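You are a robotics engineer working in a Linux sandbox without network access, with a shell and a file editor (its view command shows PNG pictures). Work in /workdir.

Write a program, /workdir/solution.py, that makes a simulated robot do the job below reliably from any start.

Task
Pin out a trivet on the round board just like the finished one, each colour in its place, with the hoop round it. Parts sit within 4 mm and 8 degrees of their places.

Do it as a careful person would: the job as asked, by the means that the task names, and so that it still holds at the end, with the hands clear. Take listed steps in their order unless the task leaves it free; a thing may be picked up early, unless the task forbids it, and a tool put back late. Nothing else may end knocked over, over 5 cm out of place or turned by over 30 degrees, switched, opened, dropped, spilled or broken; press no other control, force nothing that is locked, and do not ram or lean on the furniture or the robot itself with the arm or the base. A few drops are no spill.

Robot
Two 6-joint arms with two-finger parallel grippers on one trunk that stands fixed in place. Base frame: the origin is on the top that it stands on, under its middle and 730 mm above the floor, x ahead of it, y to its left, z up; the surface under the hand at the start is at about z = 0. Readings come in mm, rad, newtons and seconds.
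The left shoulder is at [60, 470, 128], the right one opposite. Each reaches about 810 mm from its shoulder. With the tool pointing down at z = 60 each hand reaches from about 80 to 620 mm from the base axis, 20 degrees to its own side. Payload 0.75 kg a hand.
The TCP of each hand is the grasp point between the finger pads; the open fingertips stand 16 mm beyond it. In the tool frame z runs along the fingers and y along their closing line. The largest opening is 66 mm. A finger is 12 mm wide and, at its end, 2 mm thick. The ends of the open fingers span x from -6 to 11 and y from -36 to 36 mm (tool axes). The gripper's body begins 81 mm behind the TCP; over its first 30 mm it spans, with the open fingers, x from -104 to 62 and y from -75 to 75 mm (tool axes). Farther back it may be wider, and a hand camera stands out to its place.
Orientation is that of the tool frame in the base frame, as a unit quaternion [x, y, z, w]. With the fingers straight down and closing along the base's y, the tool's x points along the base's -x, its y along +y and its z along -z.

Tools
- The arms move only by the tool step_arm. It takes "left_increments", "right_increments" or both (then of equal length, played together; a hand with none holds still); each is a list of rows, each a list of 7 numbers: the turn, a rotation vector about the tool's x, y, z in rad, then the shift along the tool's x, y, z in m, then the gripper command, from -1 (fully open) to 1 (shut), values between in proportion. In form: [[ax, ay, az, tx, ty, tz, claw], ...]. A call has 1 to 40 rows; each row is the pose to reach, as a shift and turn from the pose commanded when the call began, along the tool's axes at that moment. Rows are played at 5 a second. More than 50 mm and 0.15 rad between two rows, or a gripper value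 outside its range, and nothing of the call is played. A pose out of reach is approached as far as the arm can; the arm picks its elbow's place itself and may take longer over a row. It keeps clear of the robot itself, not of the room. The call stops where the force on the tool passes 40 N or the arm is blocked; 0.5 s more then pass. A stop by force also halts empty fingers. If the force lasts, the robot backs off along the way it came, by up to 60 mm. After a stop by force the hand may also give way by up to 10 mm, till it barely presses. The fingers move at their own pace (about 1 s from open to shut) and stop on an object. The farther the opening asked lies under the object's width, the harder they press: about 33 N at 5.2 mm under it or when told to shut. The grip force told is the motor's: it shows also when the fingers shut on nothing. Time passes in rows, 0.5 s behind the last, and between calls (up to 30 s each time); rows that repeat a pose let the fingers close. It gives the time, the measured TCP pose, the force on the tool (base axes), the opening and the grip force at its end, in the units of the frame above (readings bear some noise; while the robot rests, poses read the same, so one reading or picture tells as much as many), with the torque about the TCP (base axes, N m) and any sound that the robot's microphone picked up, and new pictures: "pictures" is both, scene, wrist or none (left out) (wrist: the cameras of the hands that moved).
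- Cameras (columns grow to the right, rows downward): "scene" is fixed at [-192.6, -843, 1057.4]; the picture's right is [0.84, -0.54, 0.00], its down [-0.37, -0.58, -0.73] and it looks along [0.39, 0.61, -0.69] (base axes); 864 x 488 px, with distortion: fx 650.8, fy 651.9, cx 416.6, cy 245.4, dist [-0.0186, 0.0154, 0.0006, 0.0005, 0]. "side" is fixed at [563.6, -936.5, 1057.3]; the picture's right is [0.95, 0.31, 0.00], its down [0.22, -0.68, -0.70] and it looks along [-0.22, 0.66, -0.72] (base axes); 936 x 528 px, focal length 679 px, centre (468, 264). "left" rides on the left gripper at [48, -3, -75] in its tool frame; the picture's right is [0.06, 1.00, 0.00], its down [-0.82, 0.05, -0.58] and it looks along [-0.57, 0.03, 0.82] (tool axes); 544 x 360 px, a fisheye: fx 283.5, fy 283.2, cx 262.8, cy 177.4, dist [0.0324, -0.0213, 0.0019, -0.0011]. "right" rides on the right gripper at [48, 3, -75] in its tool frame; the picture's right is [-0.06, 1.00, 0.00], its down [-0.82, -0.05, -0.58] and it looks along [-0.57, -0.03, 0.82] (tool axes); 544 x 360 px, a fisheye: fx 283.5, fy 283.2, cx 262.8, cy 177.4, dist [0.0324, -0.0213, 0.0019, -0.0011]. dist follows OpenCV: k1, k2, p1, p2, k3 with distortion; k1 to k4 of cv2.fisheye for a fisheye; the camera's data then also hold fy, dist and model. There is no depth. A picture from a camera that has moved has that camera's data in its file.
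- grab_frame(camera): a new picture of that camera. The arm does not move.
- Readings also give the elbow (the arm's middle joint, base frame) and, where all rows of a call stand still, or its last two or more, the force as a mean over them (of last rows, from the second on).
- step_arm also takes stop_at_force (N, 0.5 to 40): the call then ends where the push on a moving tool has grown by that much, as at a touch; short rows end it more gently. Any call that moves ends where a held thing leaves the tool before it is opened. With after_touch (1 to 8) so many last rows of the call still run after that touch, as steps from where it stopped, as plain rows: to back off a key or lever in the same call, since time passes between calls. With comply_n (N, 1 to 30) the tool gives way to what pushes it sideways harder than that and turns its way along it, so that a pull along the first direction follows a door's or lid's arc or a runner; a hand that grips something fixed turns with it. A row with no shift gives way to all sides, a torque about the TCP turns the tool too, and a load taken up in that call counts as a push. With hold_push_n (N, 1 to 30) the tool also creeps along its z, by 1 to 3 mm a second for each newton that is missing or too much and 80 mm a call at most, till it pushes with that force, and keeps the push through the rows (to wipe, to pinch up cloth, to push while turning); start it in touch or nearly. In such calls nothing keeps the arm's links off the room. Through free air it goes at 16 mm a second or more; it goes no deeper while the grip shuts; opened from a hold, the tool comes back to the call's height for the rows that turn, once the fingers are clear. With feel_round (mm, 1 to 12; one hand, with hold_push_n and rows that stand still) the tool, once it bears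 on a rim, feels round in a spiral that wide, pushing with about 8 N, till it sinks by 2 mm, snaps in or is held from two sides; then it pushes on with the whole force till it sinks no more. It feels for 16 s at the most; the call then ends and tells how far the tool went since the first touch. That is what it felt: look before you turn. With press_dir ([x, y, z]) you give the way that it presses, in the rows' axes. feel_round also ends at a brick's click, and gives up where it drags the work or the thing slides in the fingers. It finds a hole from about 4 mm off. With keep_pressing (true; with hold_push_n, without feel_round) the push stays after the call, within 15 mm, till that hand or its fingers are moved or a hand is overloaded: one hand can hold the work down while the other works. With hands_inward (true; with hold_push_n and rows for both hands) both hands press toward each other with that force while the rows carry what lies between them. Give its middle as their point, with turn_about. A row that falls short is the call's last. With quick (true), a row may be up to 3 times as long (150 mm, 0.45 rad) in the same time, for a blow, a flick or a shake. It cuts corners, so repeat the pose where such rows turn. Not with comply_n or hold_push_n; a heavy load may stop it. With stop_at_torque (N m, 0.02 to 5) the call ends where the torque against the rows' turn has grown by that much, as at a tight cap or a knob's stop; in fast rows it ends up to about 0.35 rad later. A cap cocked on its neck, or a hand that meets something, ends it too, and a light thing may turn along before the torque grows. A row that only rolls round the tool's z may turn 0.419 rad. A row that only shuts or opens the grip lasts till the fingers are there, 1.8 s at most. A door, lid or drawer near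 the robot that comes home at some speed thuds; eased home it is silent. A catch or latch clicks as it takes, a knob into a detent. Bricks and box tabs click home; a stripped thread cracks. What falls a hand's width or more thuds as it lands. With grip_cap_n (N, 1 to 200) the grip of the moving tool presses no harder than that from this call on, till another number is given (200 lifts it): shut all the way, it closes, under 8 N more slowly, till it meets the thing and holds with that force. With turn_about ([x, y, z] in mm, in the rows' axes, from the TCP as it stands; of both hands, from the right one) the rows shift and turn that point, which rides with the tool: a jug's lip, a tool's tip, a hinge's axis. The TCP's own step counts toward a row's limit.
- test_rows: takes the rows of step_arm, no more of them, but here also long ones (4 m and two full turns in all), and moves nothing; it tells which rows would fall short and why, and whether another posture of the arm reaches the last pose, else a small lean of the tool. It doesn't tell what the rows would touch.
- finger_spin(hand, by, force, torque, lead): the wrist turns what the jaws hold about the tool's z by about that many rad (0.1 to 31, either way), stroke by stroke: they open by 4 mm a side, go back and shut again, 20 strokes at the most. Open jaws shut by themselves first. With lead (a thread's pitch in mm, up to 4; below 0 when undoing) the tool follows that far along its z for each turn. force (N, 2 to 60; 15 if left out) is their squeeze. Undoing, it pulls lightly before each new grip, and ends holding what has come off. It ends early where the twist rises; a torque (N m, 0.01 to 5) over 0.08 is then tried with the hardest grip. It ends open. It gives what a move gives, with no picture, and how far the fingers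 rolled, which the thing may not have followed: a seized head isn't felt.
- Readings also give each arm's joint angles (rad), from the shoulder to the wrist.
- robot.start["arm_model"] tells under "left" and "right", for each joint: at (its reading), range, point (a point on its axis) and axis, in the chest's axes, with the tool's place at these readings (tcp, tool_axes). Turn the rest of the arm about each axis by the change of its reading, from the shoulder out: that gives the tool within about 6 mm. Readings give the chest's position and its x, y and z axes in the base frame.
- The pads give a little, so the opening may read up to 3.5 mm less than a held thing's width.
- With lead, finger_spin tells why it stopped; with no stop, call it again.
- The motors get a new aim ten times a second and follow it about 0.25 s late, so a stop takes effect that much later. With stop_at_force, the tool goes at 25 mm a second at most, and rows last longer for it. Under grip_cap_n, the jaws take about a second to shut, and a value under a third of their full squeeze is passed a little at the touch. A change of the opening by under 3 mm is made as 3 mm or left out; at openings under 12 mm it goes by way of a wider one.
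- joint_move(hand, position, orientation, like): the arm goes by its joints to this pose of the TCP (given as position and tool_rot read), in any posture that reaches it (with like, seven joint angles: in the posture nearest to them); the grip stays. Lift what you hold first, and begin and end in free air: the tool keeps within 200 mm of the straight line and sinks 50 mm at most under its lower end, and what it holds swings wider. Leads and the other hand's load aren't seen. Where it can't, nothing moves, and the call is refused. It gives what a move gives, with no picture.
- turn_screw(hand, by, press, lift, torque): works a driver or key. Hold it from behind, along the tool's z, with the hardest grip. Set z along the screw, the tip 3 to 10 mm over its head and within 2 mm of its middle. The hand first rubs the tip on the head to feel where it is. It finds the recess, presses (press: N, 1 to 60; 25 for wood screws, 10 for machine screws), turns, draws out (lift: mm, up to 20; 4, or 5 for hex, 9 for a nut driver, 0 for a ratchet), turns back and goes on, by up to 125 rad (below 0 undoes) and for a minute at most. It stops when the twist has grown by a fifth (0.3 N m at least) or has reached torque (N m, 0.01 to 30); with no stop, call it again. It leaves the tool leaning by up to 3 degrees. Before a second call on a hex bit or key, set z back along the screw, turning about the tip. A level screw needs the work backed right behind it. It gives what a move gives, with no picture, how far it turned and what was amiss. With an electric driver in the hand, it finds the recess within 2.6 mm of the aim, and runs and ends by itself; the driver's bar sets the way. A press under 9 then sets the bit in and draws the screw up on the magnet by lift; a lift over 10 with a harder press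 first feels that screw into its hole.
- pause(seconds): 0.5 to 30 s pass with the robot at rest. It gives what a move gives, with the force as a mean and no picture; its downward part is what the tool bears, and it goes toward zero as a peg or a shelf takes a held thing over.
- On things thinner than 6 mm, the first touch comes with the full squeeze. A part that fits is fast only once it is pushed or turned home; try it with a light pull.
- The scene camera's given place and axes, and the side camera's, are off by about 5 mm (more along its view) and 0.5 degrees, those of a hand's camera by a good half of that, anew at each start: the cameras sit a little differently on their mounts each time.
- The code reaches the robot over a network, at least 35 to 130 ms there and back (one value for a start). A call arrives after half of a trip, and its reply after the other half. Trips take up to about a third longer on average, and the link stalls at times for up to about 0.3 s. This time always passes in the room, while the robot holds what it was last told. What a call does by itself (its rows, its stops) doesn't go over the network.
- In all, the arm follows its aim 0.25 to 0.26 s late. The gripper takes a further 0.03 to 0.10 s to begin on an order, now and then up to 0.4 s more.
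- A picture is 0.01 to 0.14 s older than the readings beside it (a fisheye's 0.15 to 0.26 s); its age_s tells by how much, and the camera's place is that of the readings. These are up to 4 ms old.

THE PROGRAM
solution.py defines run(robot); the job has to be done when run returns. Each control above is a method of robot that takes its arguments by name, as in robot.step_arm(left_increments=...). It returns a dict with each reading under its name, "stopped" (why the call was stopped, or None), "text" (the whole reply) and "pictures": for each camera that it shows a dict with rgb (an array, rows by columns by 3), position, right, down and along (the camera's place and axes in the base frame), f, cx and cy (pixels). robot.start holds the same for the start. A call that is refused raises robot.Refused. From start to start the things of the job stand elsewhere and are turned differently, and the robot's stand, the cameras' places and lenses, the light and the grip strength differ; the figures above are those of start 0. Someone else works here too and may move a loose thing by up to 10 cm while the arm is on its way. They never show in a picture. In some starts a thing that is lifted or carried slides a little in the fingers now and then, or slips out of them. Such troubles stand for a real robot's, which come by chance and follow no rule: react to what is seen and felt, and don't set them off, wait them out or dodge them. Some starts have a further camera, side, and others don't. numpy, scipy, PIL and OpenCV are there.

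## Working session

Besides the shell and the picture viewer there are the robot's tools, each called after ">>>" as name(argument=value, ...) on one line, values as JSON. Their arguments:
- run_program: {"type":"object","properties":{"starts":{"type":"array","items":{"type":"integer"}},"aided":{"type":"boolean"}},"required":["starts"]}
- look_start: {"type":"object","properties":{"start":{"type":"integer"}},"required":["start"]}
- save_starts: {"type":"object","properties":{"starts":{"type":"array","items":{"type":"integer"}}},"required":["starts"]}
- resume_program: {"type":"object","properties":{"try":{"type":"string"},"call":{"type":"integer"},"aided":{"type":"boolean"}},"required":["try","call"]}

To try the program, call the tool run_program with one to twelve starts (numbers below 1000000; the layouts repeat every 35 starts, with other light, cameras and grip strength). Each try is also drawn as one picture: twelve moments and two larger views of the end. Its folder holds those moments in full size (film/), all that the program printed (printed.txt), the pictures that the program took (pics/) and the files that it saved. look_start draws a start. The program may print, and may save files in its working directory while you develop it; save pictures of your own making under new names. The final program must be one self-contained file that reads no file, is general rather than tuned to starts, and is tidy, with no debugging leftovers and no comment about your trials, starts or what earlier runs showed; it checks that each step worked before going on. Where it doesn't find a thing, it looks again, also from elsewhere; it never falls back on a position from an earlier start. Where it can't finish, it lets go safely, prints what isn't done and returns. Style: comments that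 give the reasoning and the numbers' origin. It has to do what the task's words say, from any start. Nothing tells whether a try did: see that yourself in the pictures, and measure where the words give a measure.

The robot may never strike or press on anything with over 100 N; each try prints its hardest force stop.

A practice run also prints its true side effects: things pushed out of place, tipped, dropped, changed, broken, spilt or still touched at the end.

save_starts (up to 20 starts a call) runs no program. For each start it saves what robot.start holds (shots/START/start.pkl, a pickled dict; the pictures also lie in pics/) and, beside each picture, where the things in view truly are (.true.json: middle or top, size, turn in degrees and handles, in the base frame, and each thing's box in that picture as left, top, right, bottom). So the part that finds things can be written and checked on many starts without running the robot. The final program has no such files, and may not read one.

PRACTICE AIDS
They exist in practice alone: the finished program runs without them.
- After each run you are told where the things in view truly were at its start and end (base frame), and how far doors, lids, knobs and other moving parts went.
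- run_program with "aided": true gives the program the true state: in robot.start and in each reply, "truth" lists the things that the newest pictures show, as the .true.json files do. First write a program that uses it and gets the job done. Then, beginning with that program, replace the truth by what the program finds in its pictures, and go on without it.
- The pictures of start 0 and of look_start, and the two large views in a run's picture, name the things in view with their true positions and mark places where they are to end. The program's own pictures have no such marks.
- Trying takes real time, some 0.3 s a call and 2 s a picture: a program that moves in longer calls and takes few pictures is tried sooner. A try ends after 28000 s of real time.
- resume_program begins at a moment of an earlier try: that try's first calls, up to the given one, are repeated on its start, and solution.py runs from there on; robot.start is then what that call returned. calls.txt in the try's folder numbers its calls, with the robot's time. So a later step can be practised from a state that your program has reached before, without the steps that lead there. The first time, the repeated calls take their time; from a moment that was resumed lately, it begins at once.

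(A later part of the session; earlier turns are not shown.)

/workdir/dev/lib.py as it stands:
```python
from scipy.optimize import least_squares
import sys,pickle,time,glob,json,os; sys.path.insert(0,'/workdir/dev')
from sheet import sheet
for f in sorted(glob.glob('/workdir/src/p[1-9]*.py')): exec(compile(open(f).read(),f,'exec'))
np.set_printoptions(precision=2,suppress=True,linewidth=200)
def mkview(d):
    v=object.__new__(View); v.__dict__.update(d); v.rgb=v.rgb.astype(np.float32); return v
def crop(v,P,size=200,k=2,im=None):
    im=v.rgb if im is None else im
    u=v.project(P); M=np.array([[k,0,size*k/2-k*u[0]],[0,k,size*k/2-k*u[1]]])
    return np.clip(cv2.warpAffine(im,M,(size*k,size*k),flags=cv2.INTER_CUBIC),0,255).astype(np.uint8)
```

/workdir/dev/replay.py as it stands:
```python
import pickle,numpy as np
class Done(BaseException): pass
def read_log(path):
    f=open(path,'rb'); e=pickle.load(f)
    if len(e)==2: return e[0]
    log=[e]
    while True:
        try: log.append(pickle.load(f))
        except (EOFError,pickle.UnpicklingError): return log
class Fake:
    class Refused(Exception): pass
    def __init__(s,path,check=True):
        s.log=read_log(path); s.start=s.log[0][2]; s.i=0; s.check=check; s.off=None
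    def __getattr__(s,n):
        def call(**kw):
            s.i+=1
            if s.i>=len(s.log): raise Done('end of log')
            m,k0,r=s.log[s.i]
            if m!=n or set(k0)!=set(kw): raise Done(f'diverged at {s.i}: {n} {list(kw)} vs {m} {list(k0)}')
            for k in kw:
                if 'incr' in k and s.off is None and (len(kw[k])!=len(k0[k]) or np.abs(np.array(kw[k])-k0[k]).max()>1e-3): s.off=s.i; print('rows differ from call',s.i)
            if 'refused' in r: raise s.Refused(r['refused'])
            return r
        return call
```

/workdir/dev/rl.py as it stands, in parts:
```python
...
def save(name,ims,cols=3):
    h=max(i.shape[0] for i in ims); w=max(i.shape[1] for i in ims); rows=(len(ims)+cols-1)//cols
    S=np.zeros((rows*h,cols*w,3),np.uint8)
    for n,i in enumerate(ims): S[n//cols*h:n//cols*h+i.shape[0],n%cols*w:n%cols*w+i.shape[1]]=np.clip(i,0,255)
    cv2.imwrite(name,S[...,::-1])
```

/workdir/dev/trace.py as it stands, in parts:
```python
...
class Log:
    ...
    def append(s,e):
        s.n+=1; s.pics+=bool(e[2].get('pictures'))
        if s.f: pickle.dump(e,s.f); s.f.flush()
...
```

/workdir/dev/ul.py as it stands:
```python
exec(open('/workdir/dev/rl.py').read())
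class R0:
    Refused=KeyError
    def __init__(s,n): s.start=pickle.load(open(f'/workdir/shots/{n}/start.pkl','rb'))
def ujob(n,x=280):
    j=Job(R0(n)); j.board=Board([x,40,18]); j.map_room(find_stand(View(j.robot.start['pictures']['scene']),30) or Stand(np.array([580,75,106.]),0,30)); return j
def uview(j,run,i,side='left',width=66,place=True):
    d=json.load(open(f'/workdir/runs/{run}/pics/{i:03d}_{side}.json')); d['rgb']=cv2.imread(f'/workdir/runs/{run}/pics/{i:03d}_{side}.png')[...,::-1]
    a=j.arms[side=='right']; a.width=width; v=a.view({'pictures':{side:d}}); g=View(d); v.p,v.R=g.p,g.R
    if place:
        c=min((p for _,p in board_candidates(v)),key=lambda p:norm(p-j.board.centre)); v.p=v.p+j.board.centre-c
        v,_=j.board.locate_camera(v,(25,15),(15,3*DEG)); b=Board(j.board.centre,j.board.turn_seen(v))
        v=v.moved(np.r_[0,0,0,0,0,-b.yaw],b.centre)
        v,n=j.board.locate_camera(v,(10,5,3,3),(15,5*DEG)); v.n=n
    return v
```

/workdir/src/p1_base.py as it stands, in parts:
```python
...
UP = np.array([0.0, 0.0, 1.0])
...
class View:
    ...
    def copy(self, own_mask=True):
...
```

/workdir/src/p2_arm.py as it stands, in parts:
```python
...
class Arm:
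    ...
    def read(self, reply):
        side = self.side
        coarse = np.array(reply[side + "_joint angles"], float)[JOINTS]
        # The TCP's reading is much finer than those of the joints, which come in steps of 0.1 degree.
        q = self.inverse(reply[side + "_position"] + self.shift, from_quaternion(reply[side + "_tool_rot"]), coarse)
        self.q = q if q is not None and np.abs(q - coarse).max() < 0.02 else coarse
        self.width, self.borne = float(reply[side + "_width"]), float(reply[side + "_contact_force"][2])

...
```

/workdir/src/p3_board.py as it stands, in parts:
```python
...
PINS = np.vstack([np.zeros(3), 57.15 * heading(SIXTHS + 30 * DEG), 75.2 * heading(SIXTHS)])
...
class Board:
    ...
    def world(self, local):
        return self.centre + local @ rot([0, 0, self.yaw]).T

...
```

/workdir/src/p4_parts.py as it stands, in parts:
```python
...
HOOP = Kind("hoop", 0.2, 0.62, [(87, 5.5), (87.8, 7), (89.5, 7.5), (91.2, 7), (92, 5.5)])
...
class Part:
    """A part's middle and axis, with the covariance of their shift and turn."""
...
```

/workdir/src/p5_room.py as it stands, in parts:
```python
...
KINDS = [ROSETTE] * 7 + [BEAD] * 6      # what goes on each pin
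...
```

>>> run_program(starts=[3502,3506,3509,3512,3515,3518,3521,3524,3527,3530,3533,3534])

```text
start 3502: the program ran to its end; ended at 824 s after 327 calls; force stops 0; side effects: none; picture: runs/026_start3502/film.png
truly, at the start (base frame, mm): striped rosette middle [398.0, 344.0, 25.0], turned 90.0 degrees; cream rosette middle [222.0, 343.0, 25.0], turned 84.0 degrees; red rosette middle [222.0, 256.0, 25.0], turned 90.0 degrees; black rosette middle [311.0, 389.0, 25.0], turned 86.0 degrees; cream rosette middle [398.0, 256.0, 25.0], turned 90.0 degrees; red rosette middle [310.0, 300.0, 25.0], turned 90.0 degrees; black rosette middle [310.0, 212.0, 25.0], turned 90.0 degrees; green bead middle [236.0, -279.0, 8.0], turned -95.0 degrees; cream bead middle [161.0, 80.0, 8.0], turned -54.0 degrees; green bead middle [167.0, 138.0, 8.0], turned -72.0 degrees; cream bead middle [105.0, -49.0, 8.0], turned 170.0 degrees; green bead middle [286.0, -397.0, 8.0], turned -121.0 degrees; cream bead middle [376.0, -336.0, 8.0], turned -67.0 degrees; striped border hoop middle [357.0, -210.0, 8.0], turned 88.0 degrees; narrow openwork band middle [340.0, -720.0, 15.0], turned -90.0 degrees; black lantern band middle [165.0, -715.0, 15.0], turned -90.0 degrees
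truly, at the end (base frame, mm): striped rosette middle [280.0, 40.0, 21.0], turned 46.0 degrees; cream rosette middle [280.0, -17.0, 21.0], turned 69.0 degrees; red rosette middle [230.0, 68.0, 21.0], turned 68.0 degrees; black rosette middle [230.0, 12.0, 21.0], turned 41.0 degrees; cream rosette middle [281.0, 97.0, 21.0], turned 62.0 degrees; red rosette middle [330.0, 12.0, 21.0], turned 42.0 degrees; black rosette middle [330.0, 68.0, 21.0], turned 75.0 degrees; green bead middle [204.0, 40.0, 26.0], turned -26.0 degrees; cream bead middle [355.0, 40.0, 26.0], turned -75.0 degrees; green bead middle [318.0, 105.0, 26.0], turned -47.0 degrees; cream bead middle [242.0, 105.0, 26.0], turned 141.0 degrees; green bead middle [318.0, -26.0, 26.0], turned -56.0 degrees; cream bead middle [242.0, -25.0, 26.0], turned -41.0 degrees; striped border hoop middle [280.0, 40.0, 26.0], turned 144.0 degrees; black lantern band middle [165.0, -715.0, 15.0], turned -90.0 degrees; narrow openwork band middle [340.0, -720.0, 15.0], turned -90.0 degrees
The trivet is pinned out, with the hoop round it.

start 3506: the program ran to its end; ended at 947 s after 366 calls; force stops 0; side effects: none; picture: runs/026_start3506/film.png
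truly, at the start (base frame, mm): striped rosette middle [398.0, 344.0, 25.0], turned 90.0 degrees; cream rosette middle [222.0, 344.0, 25.0], turned 90.0 degrees; red rosette middle [222.0, 255.0, 25.0], turned 77.0 degrees; black rosette middle [310.0, 388.0, 25.0], turned 90.0 degrees; cream rosette middle [398.0, 256.0, 25.0], turned 90.0 degrees; red rosette middle [310.0, 300.0, 25.0], turned 90.0 degrees; black rosette middle [310.0, 212.0, 25.0], turned 90.0 degrees; green bead middle [68.0, -75.0, 8.0], turned 59.0 degrees; cream bead middle [275.0, -174.0, 8.0], turned 138.0 degrees; green bead middle [189.0, -257.0, 18.0], turned 129.0 degrees; cream bead middle [399.0, 13.0, 8.0], turned 161.0 degrees; green bead middle [152.0, -107.0, 8.0], turned -164.0 degrees; cream bead middle [135.0, -312.0, 8.0], turned -78.0 degrees; striped border hoop middle [447.0, -265.0, 8.0], turned -141.0 degrees; finished trivet middle [575.0, 105.0, 114.0], turned -82.0 degrees
truly, at the end (base frame, mm): striped rosette middle [280.0, 40.0, 21.0], turned 44.0 degrees; cream rosette middle [280.0, -17.0, 21.0], turned 79.0 degrees; red rosette middle [231.0, 69.0, 21.0], turned 62.0 degrees; black rosette middle [231.0, 12.0, 21.0], turned 43.0 degrees; cream rosette middle [280.0, 97.0, 21.0], turned 86.0 degrees; red rosette middle [330.0, 11.0, 21.0], turned 46.0 degrees; black rosette middle [329.0, 68.0, 21.0], turned 83.0 degrees; green bead middle [205.0, 40.0, 26.0], turned -22.0 degrees; cream bead middle [242.0, 105.0, 26.0], turned 169.0 degrees; green bead middle [318.0, -24.0, 26.0], turned -112.0 degrees; cream bead middle [355.0, 40.0, 26.0], turned 126.0 degrees; green bead middle [317.0, 106.0, 26.0], turned -144.0 degrees; cream bead middle [242.0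, -26.0, 26.0], turned -72.0 degrees; striped border hoop middle [281.0, 41.0, 26.0], turned -73.0 degrees; narrow openwork band middle [340.0, -720.0, 15.0], turned -90.0 degrees; black lantern band middle [165.0, -715.0, 15.0], turned -90.0 degrees
The trivet is pinned out, with the hoop round it.

start 3509: the program ran to its end; ended at 884 s after 340 calls; force stops 0; side effects: none; picture: runs/026_start3509/film.png
truly, at the start (base frame, mm): striped rosette middle [348.0, 344.0, 25.0], turned 90.0 degrees; cream rosette middle [172.0, 344.0, 25.0], turned 90.0 degrees; red rosette middle [172.0, 256.0, 25.0], turned 90.0 degrees; black rosette middle [260.0, 388.0, 25.0], turned 90.0 degrees; cream rosette middle [348.0, 256.0, 25.0], turned 90.0 degrees; red rosette middle [260.0, 300.0, 25.0], turned 88.0 degrees; black rosette middle [260.0, 212.0, 25.0], turned 90.0 degrees; green bead middle [345.0, 74.0, 8.0], turned -31.0 degrees; cream bead middle [110.0, 84.0, 8.0], turned 62.0 degrees; green bead middle [96.0, -213.0, 8.0], turned 135.0 degrees; cream bead middle [9.0, -307.0, 8.0], turned 149.0 degrees; green bead middle [112.0, 38.0, 8.0], turned 138.0 degrees; cream bead middle [435.0, -320.0, 8.0], turned -48.0 degrees; striped border hoop middle [291.0, -227.0, 8.0], turned 92.0 degrees; finished trivet middle [515.0, 2.0, 114.0], turned -90.0 degrees
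truly, at the end (base frame, mm): striped rosette middle [230.0, 40.0, 21.0], turned 48.0 degrees; cream rosette middle [230.0, -17.0, 21.0], turned 96.0 degrees; red rosette middle [181.0, 69.0, 21.0], turned 81.0 degrees; black rosette middle [180.0, 11.0, 21.0], turned 37.0 degrees; cream rosette middle [230.0, 97.0, 21.0], turned 78.0 degrees; red rosette middle [280.0, 12.0, 21.0], turned 59.0 degrees; black rosette middle [280.0, 69.0, 21.0], turned 78.0 degrees; green bead middle [268.0, 106.0, 26.0], turned -113.0 degrees; cream bead middle [306.0, 40.0, 26.0], turned 1.0 degrees; green bead middle [268.0, -25.0, 26.0], turned 103.0 degrees; cream bead middle [193.0, 105.0, 26.0], turned -26.0 degrees; green bead middle [155.0, 40.0, 26.0], turned 71.0 degrees; cream bead middle [192.0, -25.0, 26.0], turned 7.0 degrees; striped border hoop middle [231.0, 39.0, 26.0], turned 112.0 degrees; narrow openwork band middle [290.0, -720.0, 15.0], turned -90.0 degrees; black lantern band middle [115.0, -715.0, 15.0], turned -90.0 degrees
The trivet is pinned out, with the hoop round it.

start 3512: the program ran to its end; ended at 846 s after 340 calls; force stops 0; side effects: none; picture: runs/026_start3512/film.png
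truly, at the start (base frame, mm): striped rosette middle [398.0, 344.0, 25.0], turned 90.0 degrees; cream rosette middle [222.0, 344.0, 25.0], turned 90.0 degrees; red rosette middle [222.0, 256.0, 25.0], turned 95.0 degrees; black rosette middle [310.0, 388.0, 25.0], turned 90.0 degrees; cream rosette middle [398.0, 256.0, 25.0], turned 90.0 degrees; red rosette middle [310.0, 300.0, 25.0], turned 90.0 degrees; black rosette middle [310.0, 212.0, 25.0], turned 90.0 degrees; green bead middle [403.0, 26.0, 8.0], turned 138.0 degrees; cream bead middle [74.0, -247.0, 8.0], turned 18.0 degrees; green bead middle [218.0, -126.0, 18.0], turned 28.0 degrees; cream bead middle [83.0, 5.0, 8.0], turned -133.0 degrees; green bead middle [236.0, -420.0, 8.0], turned -145.0 degrees; cream bead middle [176.0, -42.0, 8.0], turned 131.0 degrees; striped border hoop middle [408.0, -251.0, 8.0], turned 37.0 degrees; finished trivet middle [575.0, 96.0, 114.0], turned -69.0 degrees
truly, at the end (base frame, mm): striped rosette middle [279.0, 39.0, 21.0], turned 48.0 degrees; cream rosette middle [280.0, -18.0, 21.0], turned 87.0 degrees; red rosette middle [231.0, 69.0, 21.0], turned 81.0 degrees; black rosette middle [231.0, 12.0, 21.0], turned 36.0 degrees; cream rosette middle [281.0, 97.0, 21.0], turned 104.0 degrees; red rosette middle [330.0, 12.0, 21.0], turned 44.0 degrees; black rosette middle [330.0, 69.0, 21.0], turned 81.0 degrees; green bead middle [317.0, 105.0, 26.0], turned 103.0 degrees; cream bead middle [242.0, -25.0, 26.0], turned 4.0 degrees; green bead middle [205.0, 40.0, 26.0], turned 102.0 degrees; cream bead middle [242.0, 105.0, 26.0], turned 173.0 degrees; green bead middle [318.0, -25.0, 26.0], turned -65.0 degrees; cream bead middle [355.0, 40.0,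 26.0], turned 171.0 degrees; striped border hoop middle [281.0, 38.0, 26.0], turned 115.0 degrees; black lantern band middle [165.0, -715.0, 15.0], turned -90.0 degrees; narrow openwork band middle [340.0, -720.0, 15.0], turned -90.0 degrees
The trivet is pinned out, with the hoop round it.

start 3515: the program ran to its end; ended at 833 s after 338 calls; force stops 0; side effects: none; picture: runs/026_start3515/film.png
truly, at the start (base frame, mm): striped rosette middle [398.0, 344.0, 25.0], turned 90.0 degrees; cream rosette middle [222.0, 344.0, 25.0], turned 90.0 degrees; red rosette middle [222.0, 256.0, 25.0], turned 90.0 degrees; black rosette middle [310.0, 388.0, 25.0], turned 90.0 degrees; cream rosette middle [398.0, 256.0, 25.0], turned 90.0 degrees; red rosette middle [310.0, 300.0, 25.0], turned 90.0 degrees; black rosette middle [310.0, 212.0, 25.0], turned 90.0 degrees; green bead middle [161.0, -41.0, 8.0], turned 150.0 degrees; cream bead middle [124.0, 154.0, 8.0], turned -94.0 degrees; green bead middle [340.0, -300.0, 8.0], turned -134.0 degrees; cream bead middle [128.0, -111.0, 8.0], turned 44.0 degrees; green bead middle [33.0, -246.0, 8.0], turned 100.0 degrees; cream bead middle [140.0, -253.0, 8.0], turned -21.0 degrees; striped border hoop middle [394.0, -144.0, 8.0], turned 109.0 degrees; finished trivet middle [556.0, 149.0, 114.0], turned -98.0 degrees
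truly, at the end (base frame, mm): striped rosette middle [280.0, 40.0, 21.0], turned 45.0 degrees; cream rosette middle [280.0, -17.0, 21.0], turned 113.0 degrees; red rosette middle [230.0, 68.0, 21.0], turned 63.0 degrees; black rosette middle [230.0, 11.0, 21.0], turned 39.0 degrees; cream rosette middle [280.0, 97.0, 21.0], turned 66.0 degrees; red rosette middle [329.0, 11.0, 21.0], turned 59.0 degrees; black rosette middle [330.0, 68.0, 21.0], turned 78.0 degrees; green bead middle [318.0, 105.0, 26.0], turned 177.0 degrees; cream bead middle [356.0, 40.0, 26.0], turned -74.0 degrees; green bead middle [318.0, -25.0, 26.0], turned -103.0 degrees; cream bead middle [243.0, 105.0, 26.0], turned -5.0 degrees; green bead middle [205.0, 40.0, 26.0], turned 94.0 degrees; cream bead middle [242.0, -25.0, 26.0], turned -22.0 degrees; striped border hoop middle [280.0, 39.0, 26.0], turned 158.0 degrees; narrow openwork band middle [340.0, -720.0, 15.0], turned -90.0 degrees; black lantern band middle [165.0, -715.0, 15.0], turned -90.0 degrees
The trivet is pinned out, with the hoop round it.

start 3518: the program ran to its end; ended at 1341 s after 484 calls; force stops 0; side effects: none; picture: runs/026_start3518/film.png
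truly, at the start (base frame, mm): striped rosette middle [448.0, 344.0, 25.0], turned 90.0 degrees; cream rosette middle [272.0, 344.0, 25.0], turned 90.0 degrees; red rosette middle [272.0, 256.0, 25.0], turned 90.0 degrees; black rosette middle [360.0, 388.0, 25.0], turned 90.0 degrees; cream rosette middle [447.0, 255.0, 25.0], turned 90.0 degrees; red rosette middle [360.0, 300.0, 25.0], turned 90.0 degrees; black rosette middle [360.0, 212.0, 25.0], turned 90.0 degrees; green bead middle [177.0, 74.0, 8.0], turned -47.0 degrees; cream bead middle [253.0, -410.0, 8.0], turned 35.0 degrees; green bead middle [421.0, -47.0, 8.0], turned -175.0 degrees; cream bead middle [340.0, -123.0, 8.0], turned -179.0 degrees; green bead middle [179.0, -263.0, 8.0], turned -99.0 degrees; cream bead middle [39.0, -264.0, 8.0], turned 82.0 degrees; striped border hoop middle [561.0, -170.0, 8.0], turned 165.0 degrees; finished trivet middle [607.0, 116.0, 114.0], turned -79.0 degrees
truly, at the end (base frame, mm): striped rosette middle [330.0, 40.0, 21.0], turned 51.0 degrees; cream rosette middle [329.0, -17.0, 21.0], turned 78.0 degrees; red rosette middle [281.0, 69.0, 21.0], turned 59.0 degrees; black rosette middle [281.0, 11.0, 21.0], turned 36.0 degrees; cream rosette middle [330.0, 96.0, 21.0], turned 106.0 degrees; red rosette middle [379.0, 12.0, 21.0], turned 43.0 degrees; black rosette middle [379.0, 68.0, 21.0], turned 83.0 degrees; green bead middle [255.0, 40.0, 26.0], turned -43.0 degrees; cream bead middle [293.0, -25.0, 26.0], turned 80.0 degrees; green bead middle [367.0, 105.0, 26.0], turned -176.0 degrees; cream bead middle [405.0, 40.0, 26.0], turned -174.0 degrees; green bead middle [368.0, -25.0, 26.0], turned -106.0 degrees; cream bead middle [293.0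, 105.0, 26.0], turned -142.0 degrees; striped border hoop middle [328.0, 38.0, 26.0], turned -169.0 degrees; black lantern band middle [215.0, -715.0, 15.0], turned -90.0 degrees; narrow openwork band middle [390.0, -720.0, 15.0], turned -90.0 degrees
Trying again for the cream bead: the cream bead is no longer where it was.
Trying again for the black rosette: the black rosette is not in the fingers.
Trying again for the black rosette: the fingers did not get down round the black rosette.
Trying again for the black rosette: no hand can get at the black rosette.
Trying again for the black rosette: the black rosette is not in the fingers.
Trying again for the black rosette: the black rosette is not in the fingers.
Trying again for the black rosette: no hand can get at the black rosette.
Trying again for the black rosette: the black rosette is no longer where it was.
Trying again for the black rosette: no hand can get at the black rosette.
Trying again for the black rosette: no hand can get at the black rosette.
Trying again for the black rosette: no hand can get at the black rosette.
Trying again for the black rosette: no hand can get at the black rosette.
Trying again for the black rosette: no hand can get at the black rosette.
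Trying again for the black rosette: the black rosette is not in the fingers.
Trying again for the black rosette: the black rosette is not in the fingers.
Trying again for the black rosette: the black rosette is not in the fingers.
Trying again for the black rosette: no hand can get at the black rosette.
Trying again for the black rosette: no hand can get at the black rosette.
Trying again for the black rosette: no hand can get at the black rosette.
Trying again for the black rosette: no hand can get at the black rosette.
Trying again for the black rosette: no hand can get at the black rosette.
Not done: black rosette.

start 3521: the program ran to its end; ended at 870 s after 356 calls; force stops 0; side effects: none; picture: runs/026_start3521/film.png
truly, at the start (base frame, mm): striped rosette middle [398.0, 344.0, 25.0], turned 90.0 degrees; cream rosette middle [222.0, 344.0, 25.0], turned 90.0 degrees; red rosette middle [222.0, 256.0, 25.0], turned 90.0 degrees; black rosette middle [310.0, 388.0, 25.0], turned 90.0 degrees; cream rosette middle [398.0, 256.0, 25.0], turned 90.0 degrees; red rosette middle [310.0, 300.0, 25.0], turned 90.0 degrees; black rosette middle [310.0, 212.0, 25.0], turned 90.0 degrees; green bead middle [423.0, 114.0, 8.0], turned -61.0 degrees; cream bead middle [133.0, 17.0, 8.0], turned -73.0 degrees; green bead middle [117.0, -100.0, 8.0], turned 165.0 degrees; cream bead middle [205.0, -153.0, 18.0], turned 61.0 degrees; green bead middle [33.0, -124.0, 8.0], turned -94.0 degrees; cream bead middle [263.0, -124.0, 8.0], turned -12.0 degrees; striped border hoop middle [397.0, -293.0, 8.0], turned 88.0 degrees; narrow openwork band middle [340.0, -720.0, 15.0], turned -90.0 degrees; black lantern band middle [165.0, -715.0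, 15.0], turned -90.0 degrees
truly, at the end (base frame, mm): striped rosette middle [280.0, 39.0, 21.0], turned 48.0 degrees; cream rosette middle [280.0, -17.0, 21.0], turned 88.0 degrees; red rosette middle [230.0, 68.0, 21.0], turned 78.0 degrees; black rosette middle [231.0, 12.0, 21.0], turned 41.0 degrees; cream rosette middle [280.0, 97.0, 21.0], turned 72.0 degrees; red rosette middle [330.0, 11.0, 21.0], turned 48.0 degrees; black rosette middle [330.0, 68.0, 21.0], turned 77.0 degrees; green bead middle [318.0, 106.0, 26.0], turned -72.0 degrees; cream bead middle [243.0, 105.0, 26.0], turned -100.0 degrees; green bead middle [205.0, 39.0, 26.0], turned 147.0 degrees; cream bead middle [243.0, -25.0, 26.0], turned 47.0 degrees; green bead middle [317.0, -26.0, 26.0], turned -92.0 degrees; cream bead middle [355.0, 40.0, 26.0], turned 8.0 degrees; striped border hoop middle [280.0, 38.0, 26.0], turned 152.0 degrees; narrow openwork band middle [340.0, -720.0, 15.0], turned -90.0 degrees; black lantern band middle [165.0, -715.0, 15.0], turned -90.0 degrees
Trying again for the cream bead: the cream bead is no longer where it was.
The trivet is pinned out, with the hoop round it.

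start 3524: the program ran to its end; ended at 846 s after 360 calls; force stops 0; side effects: none; picture: runs/026_start3524/film.png
truly, at the start (base frame, mm): striped rosette middle [398.0, 344.0, 25.0], turned 90.0 degrees; cream rosette middle [222.0, 344.0, 25.0], turned 90.0 degrees; red rosette middle [222.0, 256.0, 25.0], turned 90.0 degrees; black rosette middle [310.0, 388.0, 25.0], turned 90.0 degrees; cream rosette middle [398.0, 256.0, 25.0], turned 90.0 degrees; red rosette middle [311.0, 300.0, 25.0], turned 91.0 degrees; black rosette middle [310.0, 212.0, 25.0], turned 90.0 degrees; green bead middle [62.0, -162.0, 8.0], turned 1.0 degrees; cream bead middle [291.0, -131.0, 8.0], turned -37.0 degrees; green bead middle [350.0, -61.0, 8.0], turned 74.0 degrees; cream bead middle [173.0, -212.0, 8.0], turned 179.0 degrees; green bead middle [251.0, -347.0, 8.0], turned -16.0 degrees; cream bead middle [137.0, -155.0, 8.0], turned -144.0 degrees; striped border hoop middle [398.0, -284.0, 8.0], turned 0.0 degrees; finished trivet middle [558.0, -22.0, 114.0], turned -91.0 degrees
truly, at the end (base frame, mm): striped rosette middle [281.0, 40.0, 21.0], turned 48.0 degrees; cream rosette middle [280.0, -18.0, 21.0], turned 79.0 degrees; red rosette middle [230.0, 69.0, 21.0], turned 73.0 degrees; black rosette middle [230.0, 12.0, 21.0], turned 45.0 degrees; cream rosette middle [280.0, 97.0, 21.0], turned 72.0 degrees; red rosette middle [329.0, 12.0, 21.0], turned 42.0 degrees; black rosette middle [330.0, 69.0, 21.0], turned 80.0 degrees; green bead middle [205.0, 40.0, 26.0], turned -2.0 degrees; cream bead middle [355.0, 40.0, 26.0], turned -31.0 degrees; green bead middle [318.0, 105.0, 26.0], turned 9.0 degrees; cream bead middle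 [243.0, -26.0, 26.0], turned -126.0 degrees; green bead middle [318.0, -25.0, 26.0], turned 4.0 degrees; cream bead middle [242.0, 105.0, 26.0], turned -146.0 degrees; striped border hoop middle [280.0, 40.0, 26.0], turned 66.0 degrees; black lantern band middle [165.0, -715.0, 15.0], turned -90.0 degrees; narrow openwork band middle [340.0, -720.0, 15.0], turned -90.0 degrees
The trivet is pinned out, with the hoop round it.

start 3527: the program ran to its end; ended at 930 s after 353 calls; force stops 0; side effects: none; picture: runs/026_start3527/film.png
truly, at the start (base frame, mm): striped rosette middle [398.0, 344.0, 25.0], turned 90.0 degrees; cream rosette middle [222.0, 344.0, 25.0], turned 90.0 degrees; red rosette middle [222.0, 256.0, 25.0], turned 90.0 degrees; black rosette middle [310.0, 388.0, 25.0], turned 90.0 degrees; cream rosette middle [398.0, 256.0, 25.0], turned 90.0 degrees; red rosette middle [310.0, 300.0, 25.0], turned 90.0 degrees; black rosette middle [311.0, 212.0, 25.0], turned 92.0 degrees; green bead middle [313.0, -195.0, 8.0], turned -125.0 degrees; cream bead middle [149.0, -59.0, 8.0], turned -99.0 degrees; green bead middle [427.0, 75.0, 8.0], turned -116.0 degrees; cream bead middle [301.0, -254.0, 8.0], turned 141.0 degrees; green bead middle [4.0, -137.0, 8.0], turned 136.0 degrees; cream bead middle [283.0, -117.0, 8.0], turned 13.0 degrees; striped border hoop middle [478.0, -276.0, 8.0], turned -56.0 degrees; narrow openwork band middle [340.0, -720.0, 15.0], turned -90.0 degrees; black lantern band middle [165.0, -715.0, 15.0], turned -90.0 degrees
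truly, at the end (base frame, mm): striped rosette middle [280.0, 40.0, 21.0], turned 50.0 degrees; cream rosette middle [280.0, -17.0, 21.0], turned 87.0 degrees; red rosette middle [230.0, 68.0, 21.0], turned 58.0 degrees; black rosette middle [230.0, 12.0, 21.0], turned 42.0 degrees; cream rosette middle [280.0, 97.0, 21.0], turned 69.0 degrees; red rosette middle [329.0, 11.0, 21.0], turned 60.0 degrees; black rosette middle [330.0, 69.0, 21.0], turned 83.0 degrees; green bead middle [204.0, 40.0, 26.0], turned -103.0 degrees; cream bead middle [242.0, 105.0, 26.0], turned -82.0 degrees; green bead middle [318.0, 105.0, 26.0], turned -114.0 degrees; cream bead middle [243.0, -26.0, 26.0], turned 136.0 degrees; green bead middle [318.0, -26.0, 26.0], turned 141.0 degrees; cream bead middle [355.0, 40.0, 26.0], turned 91.0 degrees; striped border hoop middle [280.0, 39.0, 26.0], turned 1.0 degrees; black lantern band middle [165.0, -715.0, 15.0], turned -90.0 degrees; narrow openwork band middle [340.0, -720.0, 15.0], turned -90.0 degrees
Trying again for the cream bead: the cream bead is no longer where it was.
The trivet is pinned out, with the hoop round it.

start 3530: the program ran to its end; ended at 940 s after 381 calls; force stops 0; side effects: none; picture: runs/026_start3530/film.png
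truly, at the start (base frame, mm): striped rosette middle [398.0, 344.0, 25.0], turned 90.0 degrees; cream rosette middle [222.0, 344.0, 25.0], turned 90.0 degrees; red rosette middle [222.0, 256.0, 25.0], turned 91.0 degrees; black rosette middle [311.0, 388.0, 25.0], turned 90.0 degrees; cream rosette middle [398.0, 256.0, 25.0], turned 90.0 degrees; red rosette middle [310.0, 300.0, 25.0], turned 90.0 degrees; black rosette middle [310.0, 212.0, 25.0], turned 90.0 degrees; green bead middle [277.0, -136.0, 8.0], turned -68.0 degrees; cream bead middle [96.0, 41.0, 8.0], turned 70.0 degrees; green bead middle [307.0, -368.0, 8.0], turned 49.0 degrees; cream bead middle [130.0, -361.0, 8.0], turned 74.0 degrees; green bead middle [351.0, -77.0, 8.0], turned 67.0 degrees; cream bead middle [116.0, -267.0, 8.0], turned -5.0 degrees; striped border hoop middle [457.0, -305.0, 8.0], turned 164.0 degrees; finished trivet middle [495.0, 4.0, 114.0], turned -82.0 degrees
truly, at the end (base frame, mm): striped rosette middle [280.0, 40.0, 21.0], turned 49.0 degrees; cream rosette middle [280.0, -17.0, 21.0], turned 122.0 degrees; red rosette middle [231.0, 68.0, 21.0], turned 74.0 degrees; black rosette middle [231.0, 11.0, 21.0], turned 40.0 degrees; cream rosette middle [280.0, 97.0, 21.0], turned 72.0 degrees; red rosette middle [329.0, 11.0, 21.0], turned 48.0 degrees; black rosette middle [329.0, 69.0, 21.0], turned 115.0 degrees; green bead middle [204.0, 40.0, 26.0], turned -45.0 degrees; cream bead middle [355.0, 40.0, 26.0], turned -94.0 degrees; green bead middle [318.0, -25.0, 26.0], turned 75.0 degrees; cream bead middle [243.0, -26.0, 26.0], turned 156.0 degrees; green bead middle [318.0, 105.0, 26.0], turned 26.0 degrees; cream bead middle [242.0, 105.0, 26.0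], turned 54.0 degrees; striped border hoop middle [280.0, 39.0, 26.0], turned -143.0 degrees; black lantern band middle [165.0, -715.0, 15.0], turned -90.0 degrees; narrow openwork band middle [340.0, -720.0, 15.0], turned -90.0 degrees
The trivet is pinned out, with the hoop round it.

start 3533: the program ran to its end; ended at 908 s after 371 calls; force stops 0; side effects: none; picture: runs/026_start3533/film.png
truly, at the start (base frame, mm): striped rosette middle [448.0, 344.0, 25.0], turned 90.0 degrees; cream rosette middle [272.0, 344.0, 25.0], turned 90.0 degrees; red rosette middle [272.0, 256.0, 25.0], turned 90.0 degrees; black rosette middle [360.0, 388.0, 25.0], turned 90.0 degrees; cream rosette middle [448.0, 256.0, 25.0], turned 90.0 degrees; red rosette middle [360.0, 300.0, 25.0], turned 90.0 degrees; black rosette middle [360.0, 212.0, 25.0], turned 90.0 degrees; green bead middle [199.0, -346.0, 8.0], turned -132.0 degrees; cream bead middle [361.0, -348.0, 8.0], turned -129.0 degrees; green bead middle [441.0, -60.0, 8.0], turned 9.0 degrees; cream bead middle [184.0, -105.0, 8.0], turned -133.0 degrees; green bead middle [258.0, -177.0, 18.0], turned 7.0 degrees; cream bead middle [97.0, -190.0, 8.0], turned -29.0 degrees; striped border hoop middle [539.0, -267.0, 8.0], turned -34.0 degrees; finished trivet middle [634.0, 30.0, 114.0], turned -83.0 degrees
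truly, at the end (base frame, mm): striped rosette middle [330.0, 40.0, 21.0], turned 52.0 degrees; cream rosette middle [330.0, -17.0, 21.0], turned 66.0 degrees; red rosette middle [281.0, 69.0, 21.0], turned 69.0 degrees; black rosette middle [281.0, 12.0, 21.0], turned 39.0 degrees; cream rosette middle [329.0, 97.0, 21.0], turned 69.0 degrees; red rosette middle [380.0, 11.0, 21.0], turned 45.0 degrees; black rosette middle [379.0, 68.0, 21.0], turned 82.0 degrees; green bead middle [368.0, -25.0, 26.0], turned -98.0 degrees; cream bead middle [292.0, -25.0, 26.0], turned -77.0 degrees; green bead middle [368.0, 105.0, 26.0], turned -2.0 degrees; cream bead middle [406.0, 41.0, 26.0], turned -103.0 degrees; green bead middle [255.0, 40.0, 26.0], turned 19.0 degrees; cream bead middle [292.0, 105.0, 26.0], turned -50.0 degrees; striped border hoop middle [330.0, 39.0, 26.0], turned 32.0 degrees; black lantern band middle [215.0, -715.0, 15.0], turned -90.0 degrees; narrow openwork band middle [390.0, -720.0, 15.0], turned -90.0 degrees
The trivet is pinned out, with the hoop round it.

start 3534: the program ran to its end; ended at 915 s after 361 calls; force stops 0; side effects: none; picture: runs/026_start3534/film.png
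truly, at the start (base frame, mm): striped rosette middle [398.0, 344.0, 25.0], turned 90.0 degrees; cream rosette middle [222.0, 343.0, 25.0], turned 95.0 degrees; red rosette middle [222.0, 256.0, 25.0], turned 90.0 degrees; black rosette middle [310.0, 388.0, 25.0], turned 90.0 degrees; cream rosette middle [398.0, 256.0, 25.0], turned 90.0 degrees; red rosette middle [310.0, 300.0, 25.0], turned 90.0 degrees; black rosette middle [310.0, 212.0, 25.0], turned 90.0 degrees; green bead middle [227.0, -385.0, 8.0], turned 105.0 degrees; cream bead middle [338.0, -433.0, 8.0], turned 32.0 degrees; green bead middle [139.0, 5.0, 8.0], turned -105.0 degrees; cream bead middle [110.0, -283.0, 8.0], turned -58.0 degrees; green bead middle [165.0, -136.0, 8.0], turned 89.0 degrees; cream bead middle [158.0, -71.0, 8.0], turned 78.0 degrees; striped border hoop middle [395.0, -271.0, 8.0], turned 105.0 degrees; narrow openwork band middle [340.0, -720.0, 15.0], turned -90.0 degrees; black lantern band middle [165.0, -715.0, 15.0], turned -90.0 degrees
truly, at the end (base frame, mm): striped rosette middle [280.0, 40.0, 21.0], turned 49.0 degrees; cream rosette middle [280.0, -17.0, 21.0], turned 110.0 degrees; red rosette middle [230.0, 69.0, 21.0], turned 81.0 degrees; black rosette middle [230.0, 12.0, 21.0], turned 42.0 degrees; cream rosette middle [280.0, 97.0, 21.0], turned 71.0 degrees; red rosette middle [330.0, 11.0, 21.0], turned 59.0 degrees; black rosette middle [330.0, 69.0, 21.0], turned 80.0 degrees; green bead middle [318.0, -25.0, 26.0], turned 81.0 degrees; cream bead middle [242.0, -25.0, 26.0], turned 141.0 degrees; green bead middle [317.0, 105.0, 26.0], turned -133.0 degrees; cream bead middle [242.0, 105.0, 26.0], turned -161.0 degrees; green bead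 middle [205.0, 40.0, 26.0], turned 131.0 degrees; cream bead middle [355.0, 40.0, 26.0], turned 116.0 degrees; striped border hoop middle [280.0, 40.0, 26.0], turned -179.0 degrees; black lantern band middle [165.0, -715.0, 15.0], turned -90.0 degrees; narrow openwork band middle [340.0, -720.0, 15.0], turned -90.0 degrees
The trivet is pinned out, with the hoop round it.
```

View /workdir/runs/026_start3518/film.png

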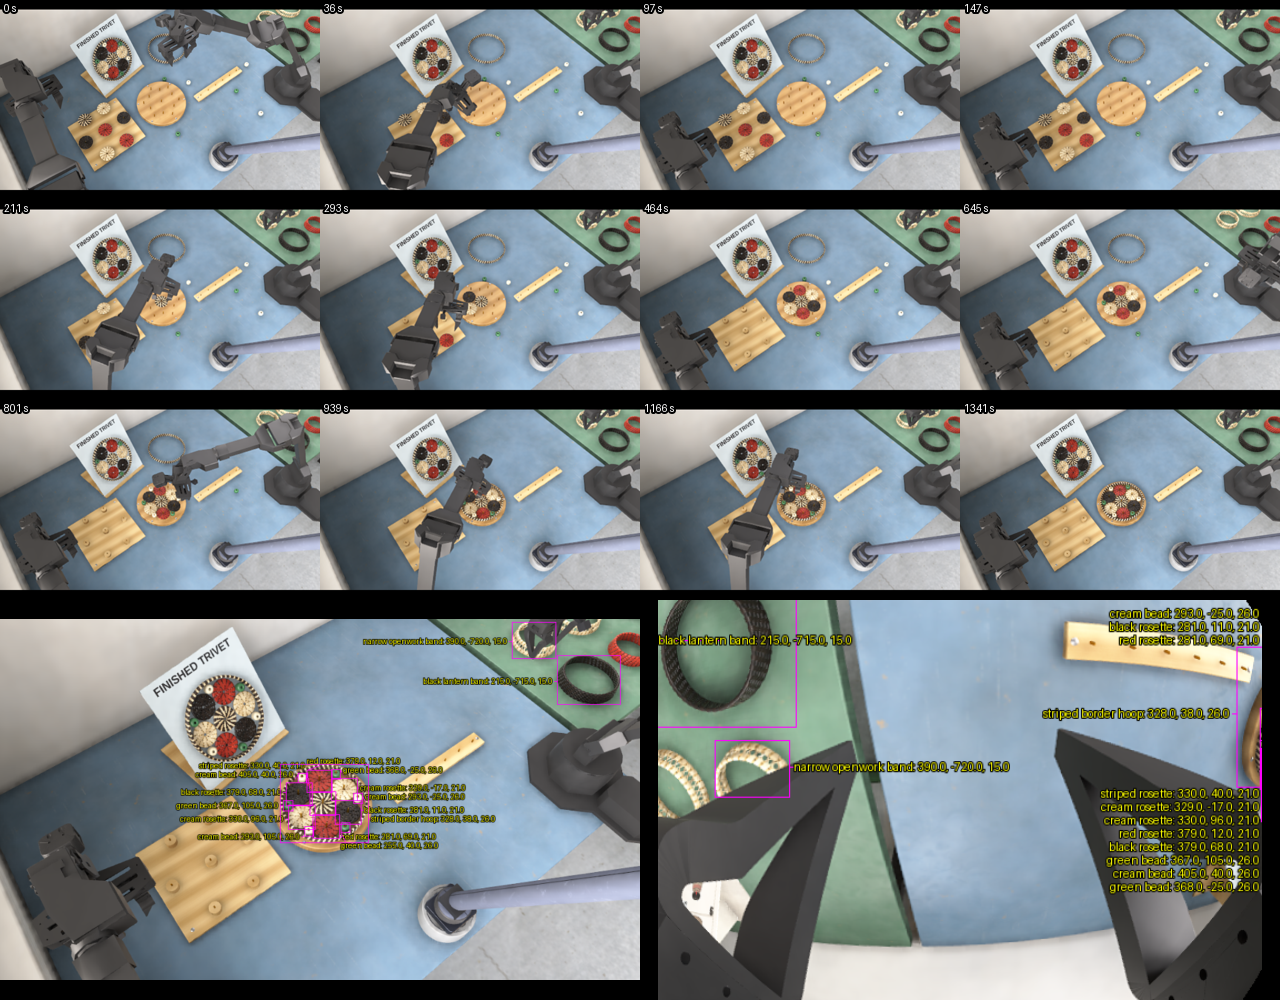

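```bash
cd /workdir; cat dev/pp.py dev/rl.py; ls runs/026_start3518; head -5 runs/026_start3518/calls.txt; ls runs/026_start3518/pics/*.png | wc -l; ls runs/026_start3518/pics/*.png | sed 's/.*\///; s/.png//' | sort -n | tr '\n' ' '
```

```text
import glob,cv2,numpy as np,os,sys
run,a,b=sys.argv[1],int(sys.argv[2]),int(sys.argv[3])
F=sorted(glob.glob(f'runs/{run}/pics/*.png'),key=lambda f:int(os.path.basename(f).split('_')[0]))
F=[f for f in F if a<=int(os.path.basename(f).split('_')[0])<=b][:24]
ims=[]
for f in F:
    im=cv2.resize(cv2.imread(f),(326,216),interpolation=cv2.INTER_AREA); cv2.putText(im,os.path.basename(f)[:-4],(3,14),0,.5,(0,255,255),1); ims.append(im)
while len(ims)%4: ims.append(ims[0]*0)
cv2.imwrite('t.png',np.vstack([np.hstack(ims[i:i+4]) for i in range(0,len(ims),4)]))
exec(open('/workdir/dev/lib.py').read())
from replay import Fake,Done
def load_run(run,upto='cal'):
    """re-derives the calibration from a run's first calls (any code version), returns job and log"""
    f=Fake(f'/workdir/runs/{run}/log.pkl'); log=f.log
    j=Job(f); A={a.side:a for a in j.arms}
    for i,(n,kw,r) in enumerate(log):
        P=r.get('pictures') or {}
        if n=='grab_frame' and 'scene' in P:
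            v=View(P['scene']); j.board=Board(board_candidates(v)[0][1]); j.map_room(find_stand(v,30))
        elif n=='step_arm' and P:
            arm=A[list(P)[0]]; arm.read(r); view=arm.view(r); board=Board(j.board.centre,j.board.yaw)
            if abs(norm(view.p-board.centre))>330 or norm(np.cross(view.R@arm.mount[1].T@SIGHT,board.centre-view.p))>100:
                if len(A['right'].sights)>=3: break
                continue
            if not arm.sights: board.centre=min((p for _,p in board_candidates(view)),key=lambda p:norm(p-board.centre))
            view,_=board.locate_camera(view,(25,15),(15,3*DEG)); board.yaw+=board.turn_seen(view)
            view,spots=board.locate_camera(view,(10,5,3,3),(15,5*DEG))
            if spots>=6: arm.sights.append(Sight(view,board)); calibrate(j.arms,j.board)
        if i>19: break
    j.log=log; j.A=A
    return j
def view_at(j,i):
    r=j.log[i][2]; side=list(r['pictures'])[0]; arm=j.A[side]
    k=i
    while side+'_position' not in j.log[k][2]: k-=1
    arm.read(j.log[k][2]); v=arm.view(r); v.side=side; v.truth=r.get('truth'); v.i=i
    return v
def draw(im,v,part,col=(255,0,255),k=1,off=(0,0)):
    for u in (v.project(part.outline(v)[0])-off)*k: cv2.circle(im,(int(u[0]+k/2),int(u[1]+k/2)),1,col,-1)
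def save(name,ims,cols=3):
    h=max(i.shape[0] for i in ims); w=max(i.shape[1] for i in ims); rows=(len(ims)+cols-1)//cols
    S=np.zeros((rows*h,cols*w,3),np.uint8)
    for n,i in enumerate(ims): S[n//cols*h:n//cols*h+i.shape[0],n%cols*w:n%cols*w+i.shape[1]]=np.clip(i,0,255)
    cv2.imwrite(name,S[...,::-1])
calls.txt
film
film.png
pics
printed.txt
solution.py
1 2.7 s step_arm
2 3.4 s joint_move
3 9.6 s step_arm
4 10.4 s joint_move
5 10.4 s grab_frame
218
000_left 000_right 000_scene 000_side 006_scene 007_left 009_left 010_left 012_left 013_left 015_left 016_left 018_left 021_right 023_right 024_right 026_right 027_right 029_right 030_right 032_right 035_left 039_right 040_right 044_right 045_right 047_right 048_right 050_right 051_right 053_right 056_left 057_left 059_left 060_left 061_left 063_left 064_left 066_left 067_left 070_left 072_left 075_left 079_left 082_left 084_left 085_left 086_left 089_left 091_left 093_left 102_left 105_left 107_left 108_left 109_left 114_left 116_left 118_left 124_left 127_left 128_left 129_left 131_left 133_left 135_left 138_left 145_left 148_left 149_left 151_left 152_left 156_left 158_left 161_left 174_left 178_left 179_left 180_left 181_left 184_left 187_left 189_left 193_left 196_left 198_left 199_left 200_left 203_left 205_left 208_left 214_left 217_left 218_left 221_right 222_right 223_right 227_right 230_right 232_right 239_right 244_left 246_right 247_right 251_left 261_left 263_left 266_left 278_left 281_left 283_right 285_right 286_right 287_right 288_right 289_right 290_right 292_right 293_right 294_right 297_right 301_right 303_right 311_right 316_left 317_left 318_left 320_left 324_left 326_left 328_left 333_left 336_left 338_right 340_right 341_right 348_right 350_right 352_right 361_right 365_right 366_right 367_right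 368_right 374_right 376_right 378_right 383_right 387_right 388_right 389_right 390_right 391_right 400_right 402_right 404_right 414_right 417_right 418_right 420_left 421_left 422_left 423_left 424_left 434_left 437_left 438_left 439_left 445_left 446_left 447_left 449_left 450_left 456_left 459_left 460_left 463_right 474_right 478_left 479_left 480_left 481_left 484_left 485_left 486_left 487_left 488_left 489_left 490_left 491_left 492_left 493_left 494_left 496_left 497_left 498_left 499_left 504_left 507_left 508_left 509_left 515_left 519_left 520_left 521_left 525_left 528_left 529_left 530_left 531_left 532_left 533_left 534_left 536_left 537_left 538_left 539_left 541_right 
```

>>> save_starts(starts=[3518])

```text
shots/3518: start.pkl, pics/000_scene.true.json, pics/000_right.true.json, pics/000_left.true.json, pics/000_side.true.json
```

```bash
cd /workdir; cat > /tmp/b.py <<'EOF'
exec(open('/workdir/dev/ul.py').read())
j=ujob(3518,330)
cols=['striped','black','cream','red','black','cream','red']+['cream','green']*3
S=[Part(k,c,p+k.half*UP) for k,c,p in zip(KINDS,cols,j.board.world(PINS))]+[Part(HOOP,'striped',j.board.centre+HOOP.half*UP)]
ims=[]
import os
for i in (417,418,420,421,422,423,424,434,437,438,439,445):
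    side='left' if os.path.exists(f'runs/026_start3518/pics/{i:03d}_left.png') else 'right'
    im=cv2.imread(f'runs/026_start3518/pics/{i:03d}_{side}.png')[...,::-1].copy()
    cv2.putText(im,str(i),(3,14),0,.5,(255,255,0),1); ims.append(im)
save('t.png',ims[:9])
EOF
python /tmp/b.py; cat runs/026_start3518/calls.txt | sed -n '330,400p' | tr '\n' ';'
```

```text
330 835.2 s step_arm;331 836.4 s step_arm;332 838.1 s step_arm;333 840.1 s step_arm;334 840.1 s grab_frame;335 841.7 s step_arm;336 843.7 s step_arm;337 845.9 s step_arm;338 848.1 s step_arm;339 852.5 s step_arm;340 857.9 s step_arm;341 865.9 s step_arm;342 867.3 s step_arm;343 869.2 s step_arm;344 870.6 s step_arm;345 871.5 s step_arm;346 872.7 s step_arm;347 873.6 s step_arm;348 874.6 s step_arm;349 875.5 s step_arm;350 877.9 s step_arm;351 879.9 s step_arm;352 886.0 s step_arm;353 887.0 s step_arm;354 887.0 s grab_frame;355 889.1 s step_arm;356 891.0 s step_arm;357 892.6 s step_arm;358 893.5 s step_arm;359 894.5 s step_arm;360 895.5 s step_arm;361 896.4 s step_arm;362 897.4 s step_arm;363 897.4 s grab_frame;364 899.0 s step_arm;365 901.0 s step_arm;366 904.8 s step_arm;367 906.2 s step_arm;368 913.4 s step_arm;369 919.6 s step_arm;370 923.6 s step_arm;371 927.5 s step_arm;372 932.4 s step_arm;373 939.3 s step_arm;374 940.5 s step_arm;375 942.5 s step_arm;376 943.6 s step_arm;377 944.5 s step_arm;378 945.5 s step_arm;379 946.5 s step_arm;380 947.4 s step_arm;381 948.4 s step_arm;382 951.9 s step_arm;383 953.5 s step_arm;384 955.5 s step_arm;385 958.0 s step_arm;386 963.3 s step_arm;387 968.1 s step_arm;388 970.1 s step_arm;389 972.1 s step_arm;390 974.0 s step_arm;391 975.4 s step_arm;392 976.7 s step_arm;393 980.3 s step_arm;394 985.6 s step_arm;395 991.5 s step_arm;396 996.3 s step_arm;397 1003.9 s step_arm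;398 1005.6 s step_arm;399 1007.5 s step_arm;400 1008.5 s step_arm;
```

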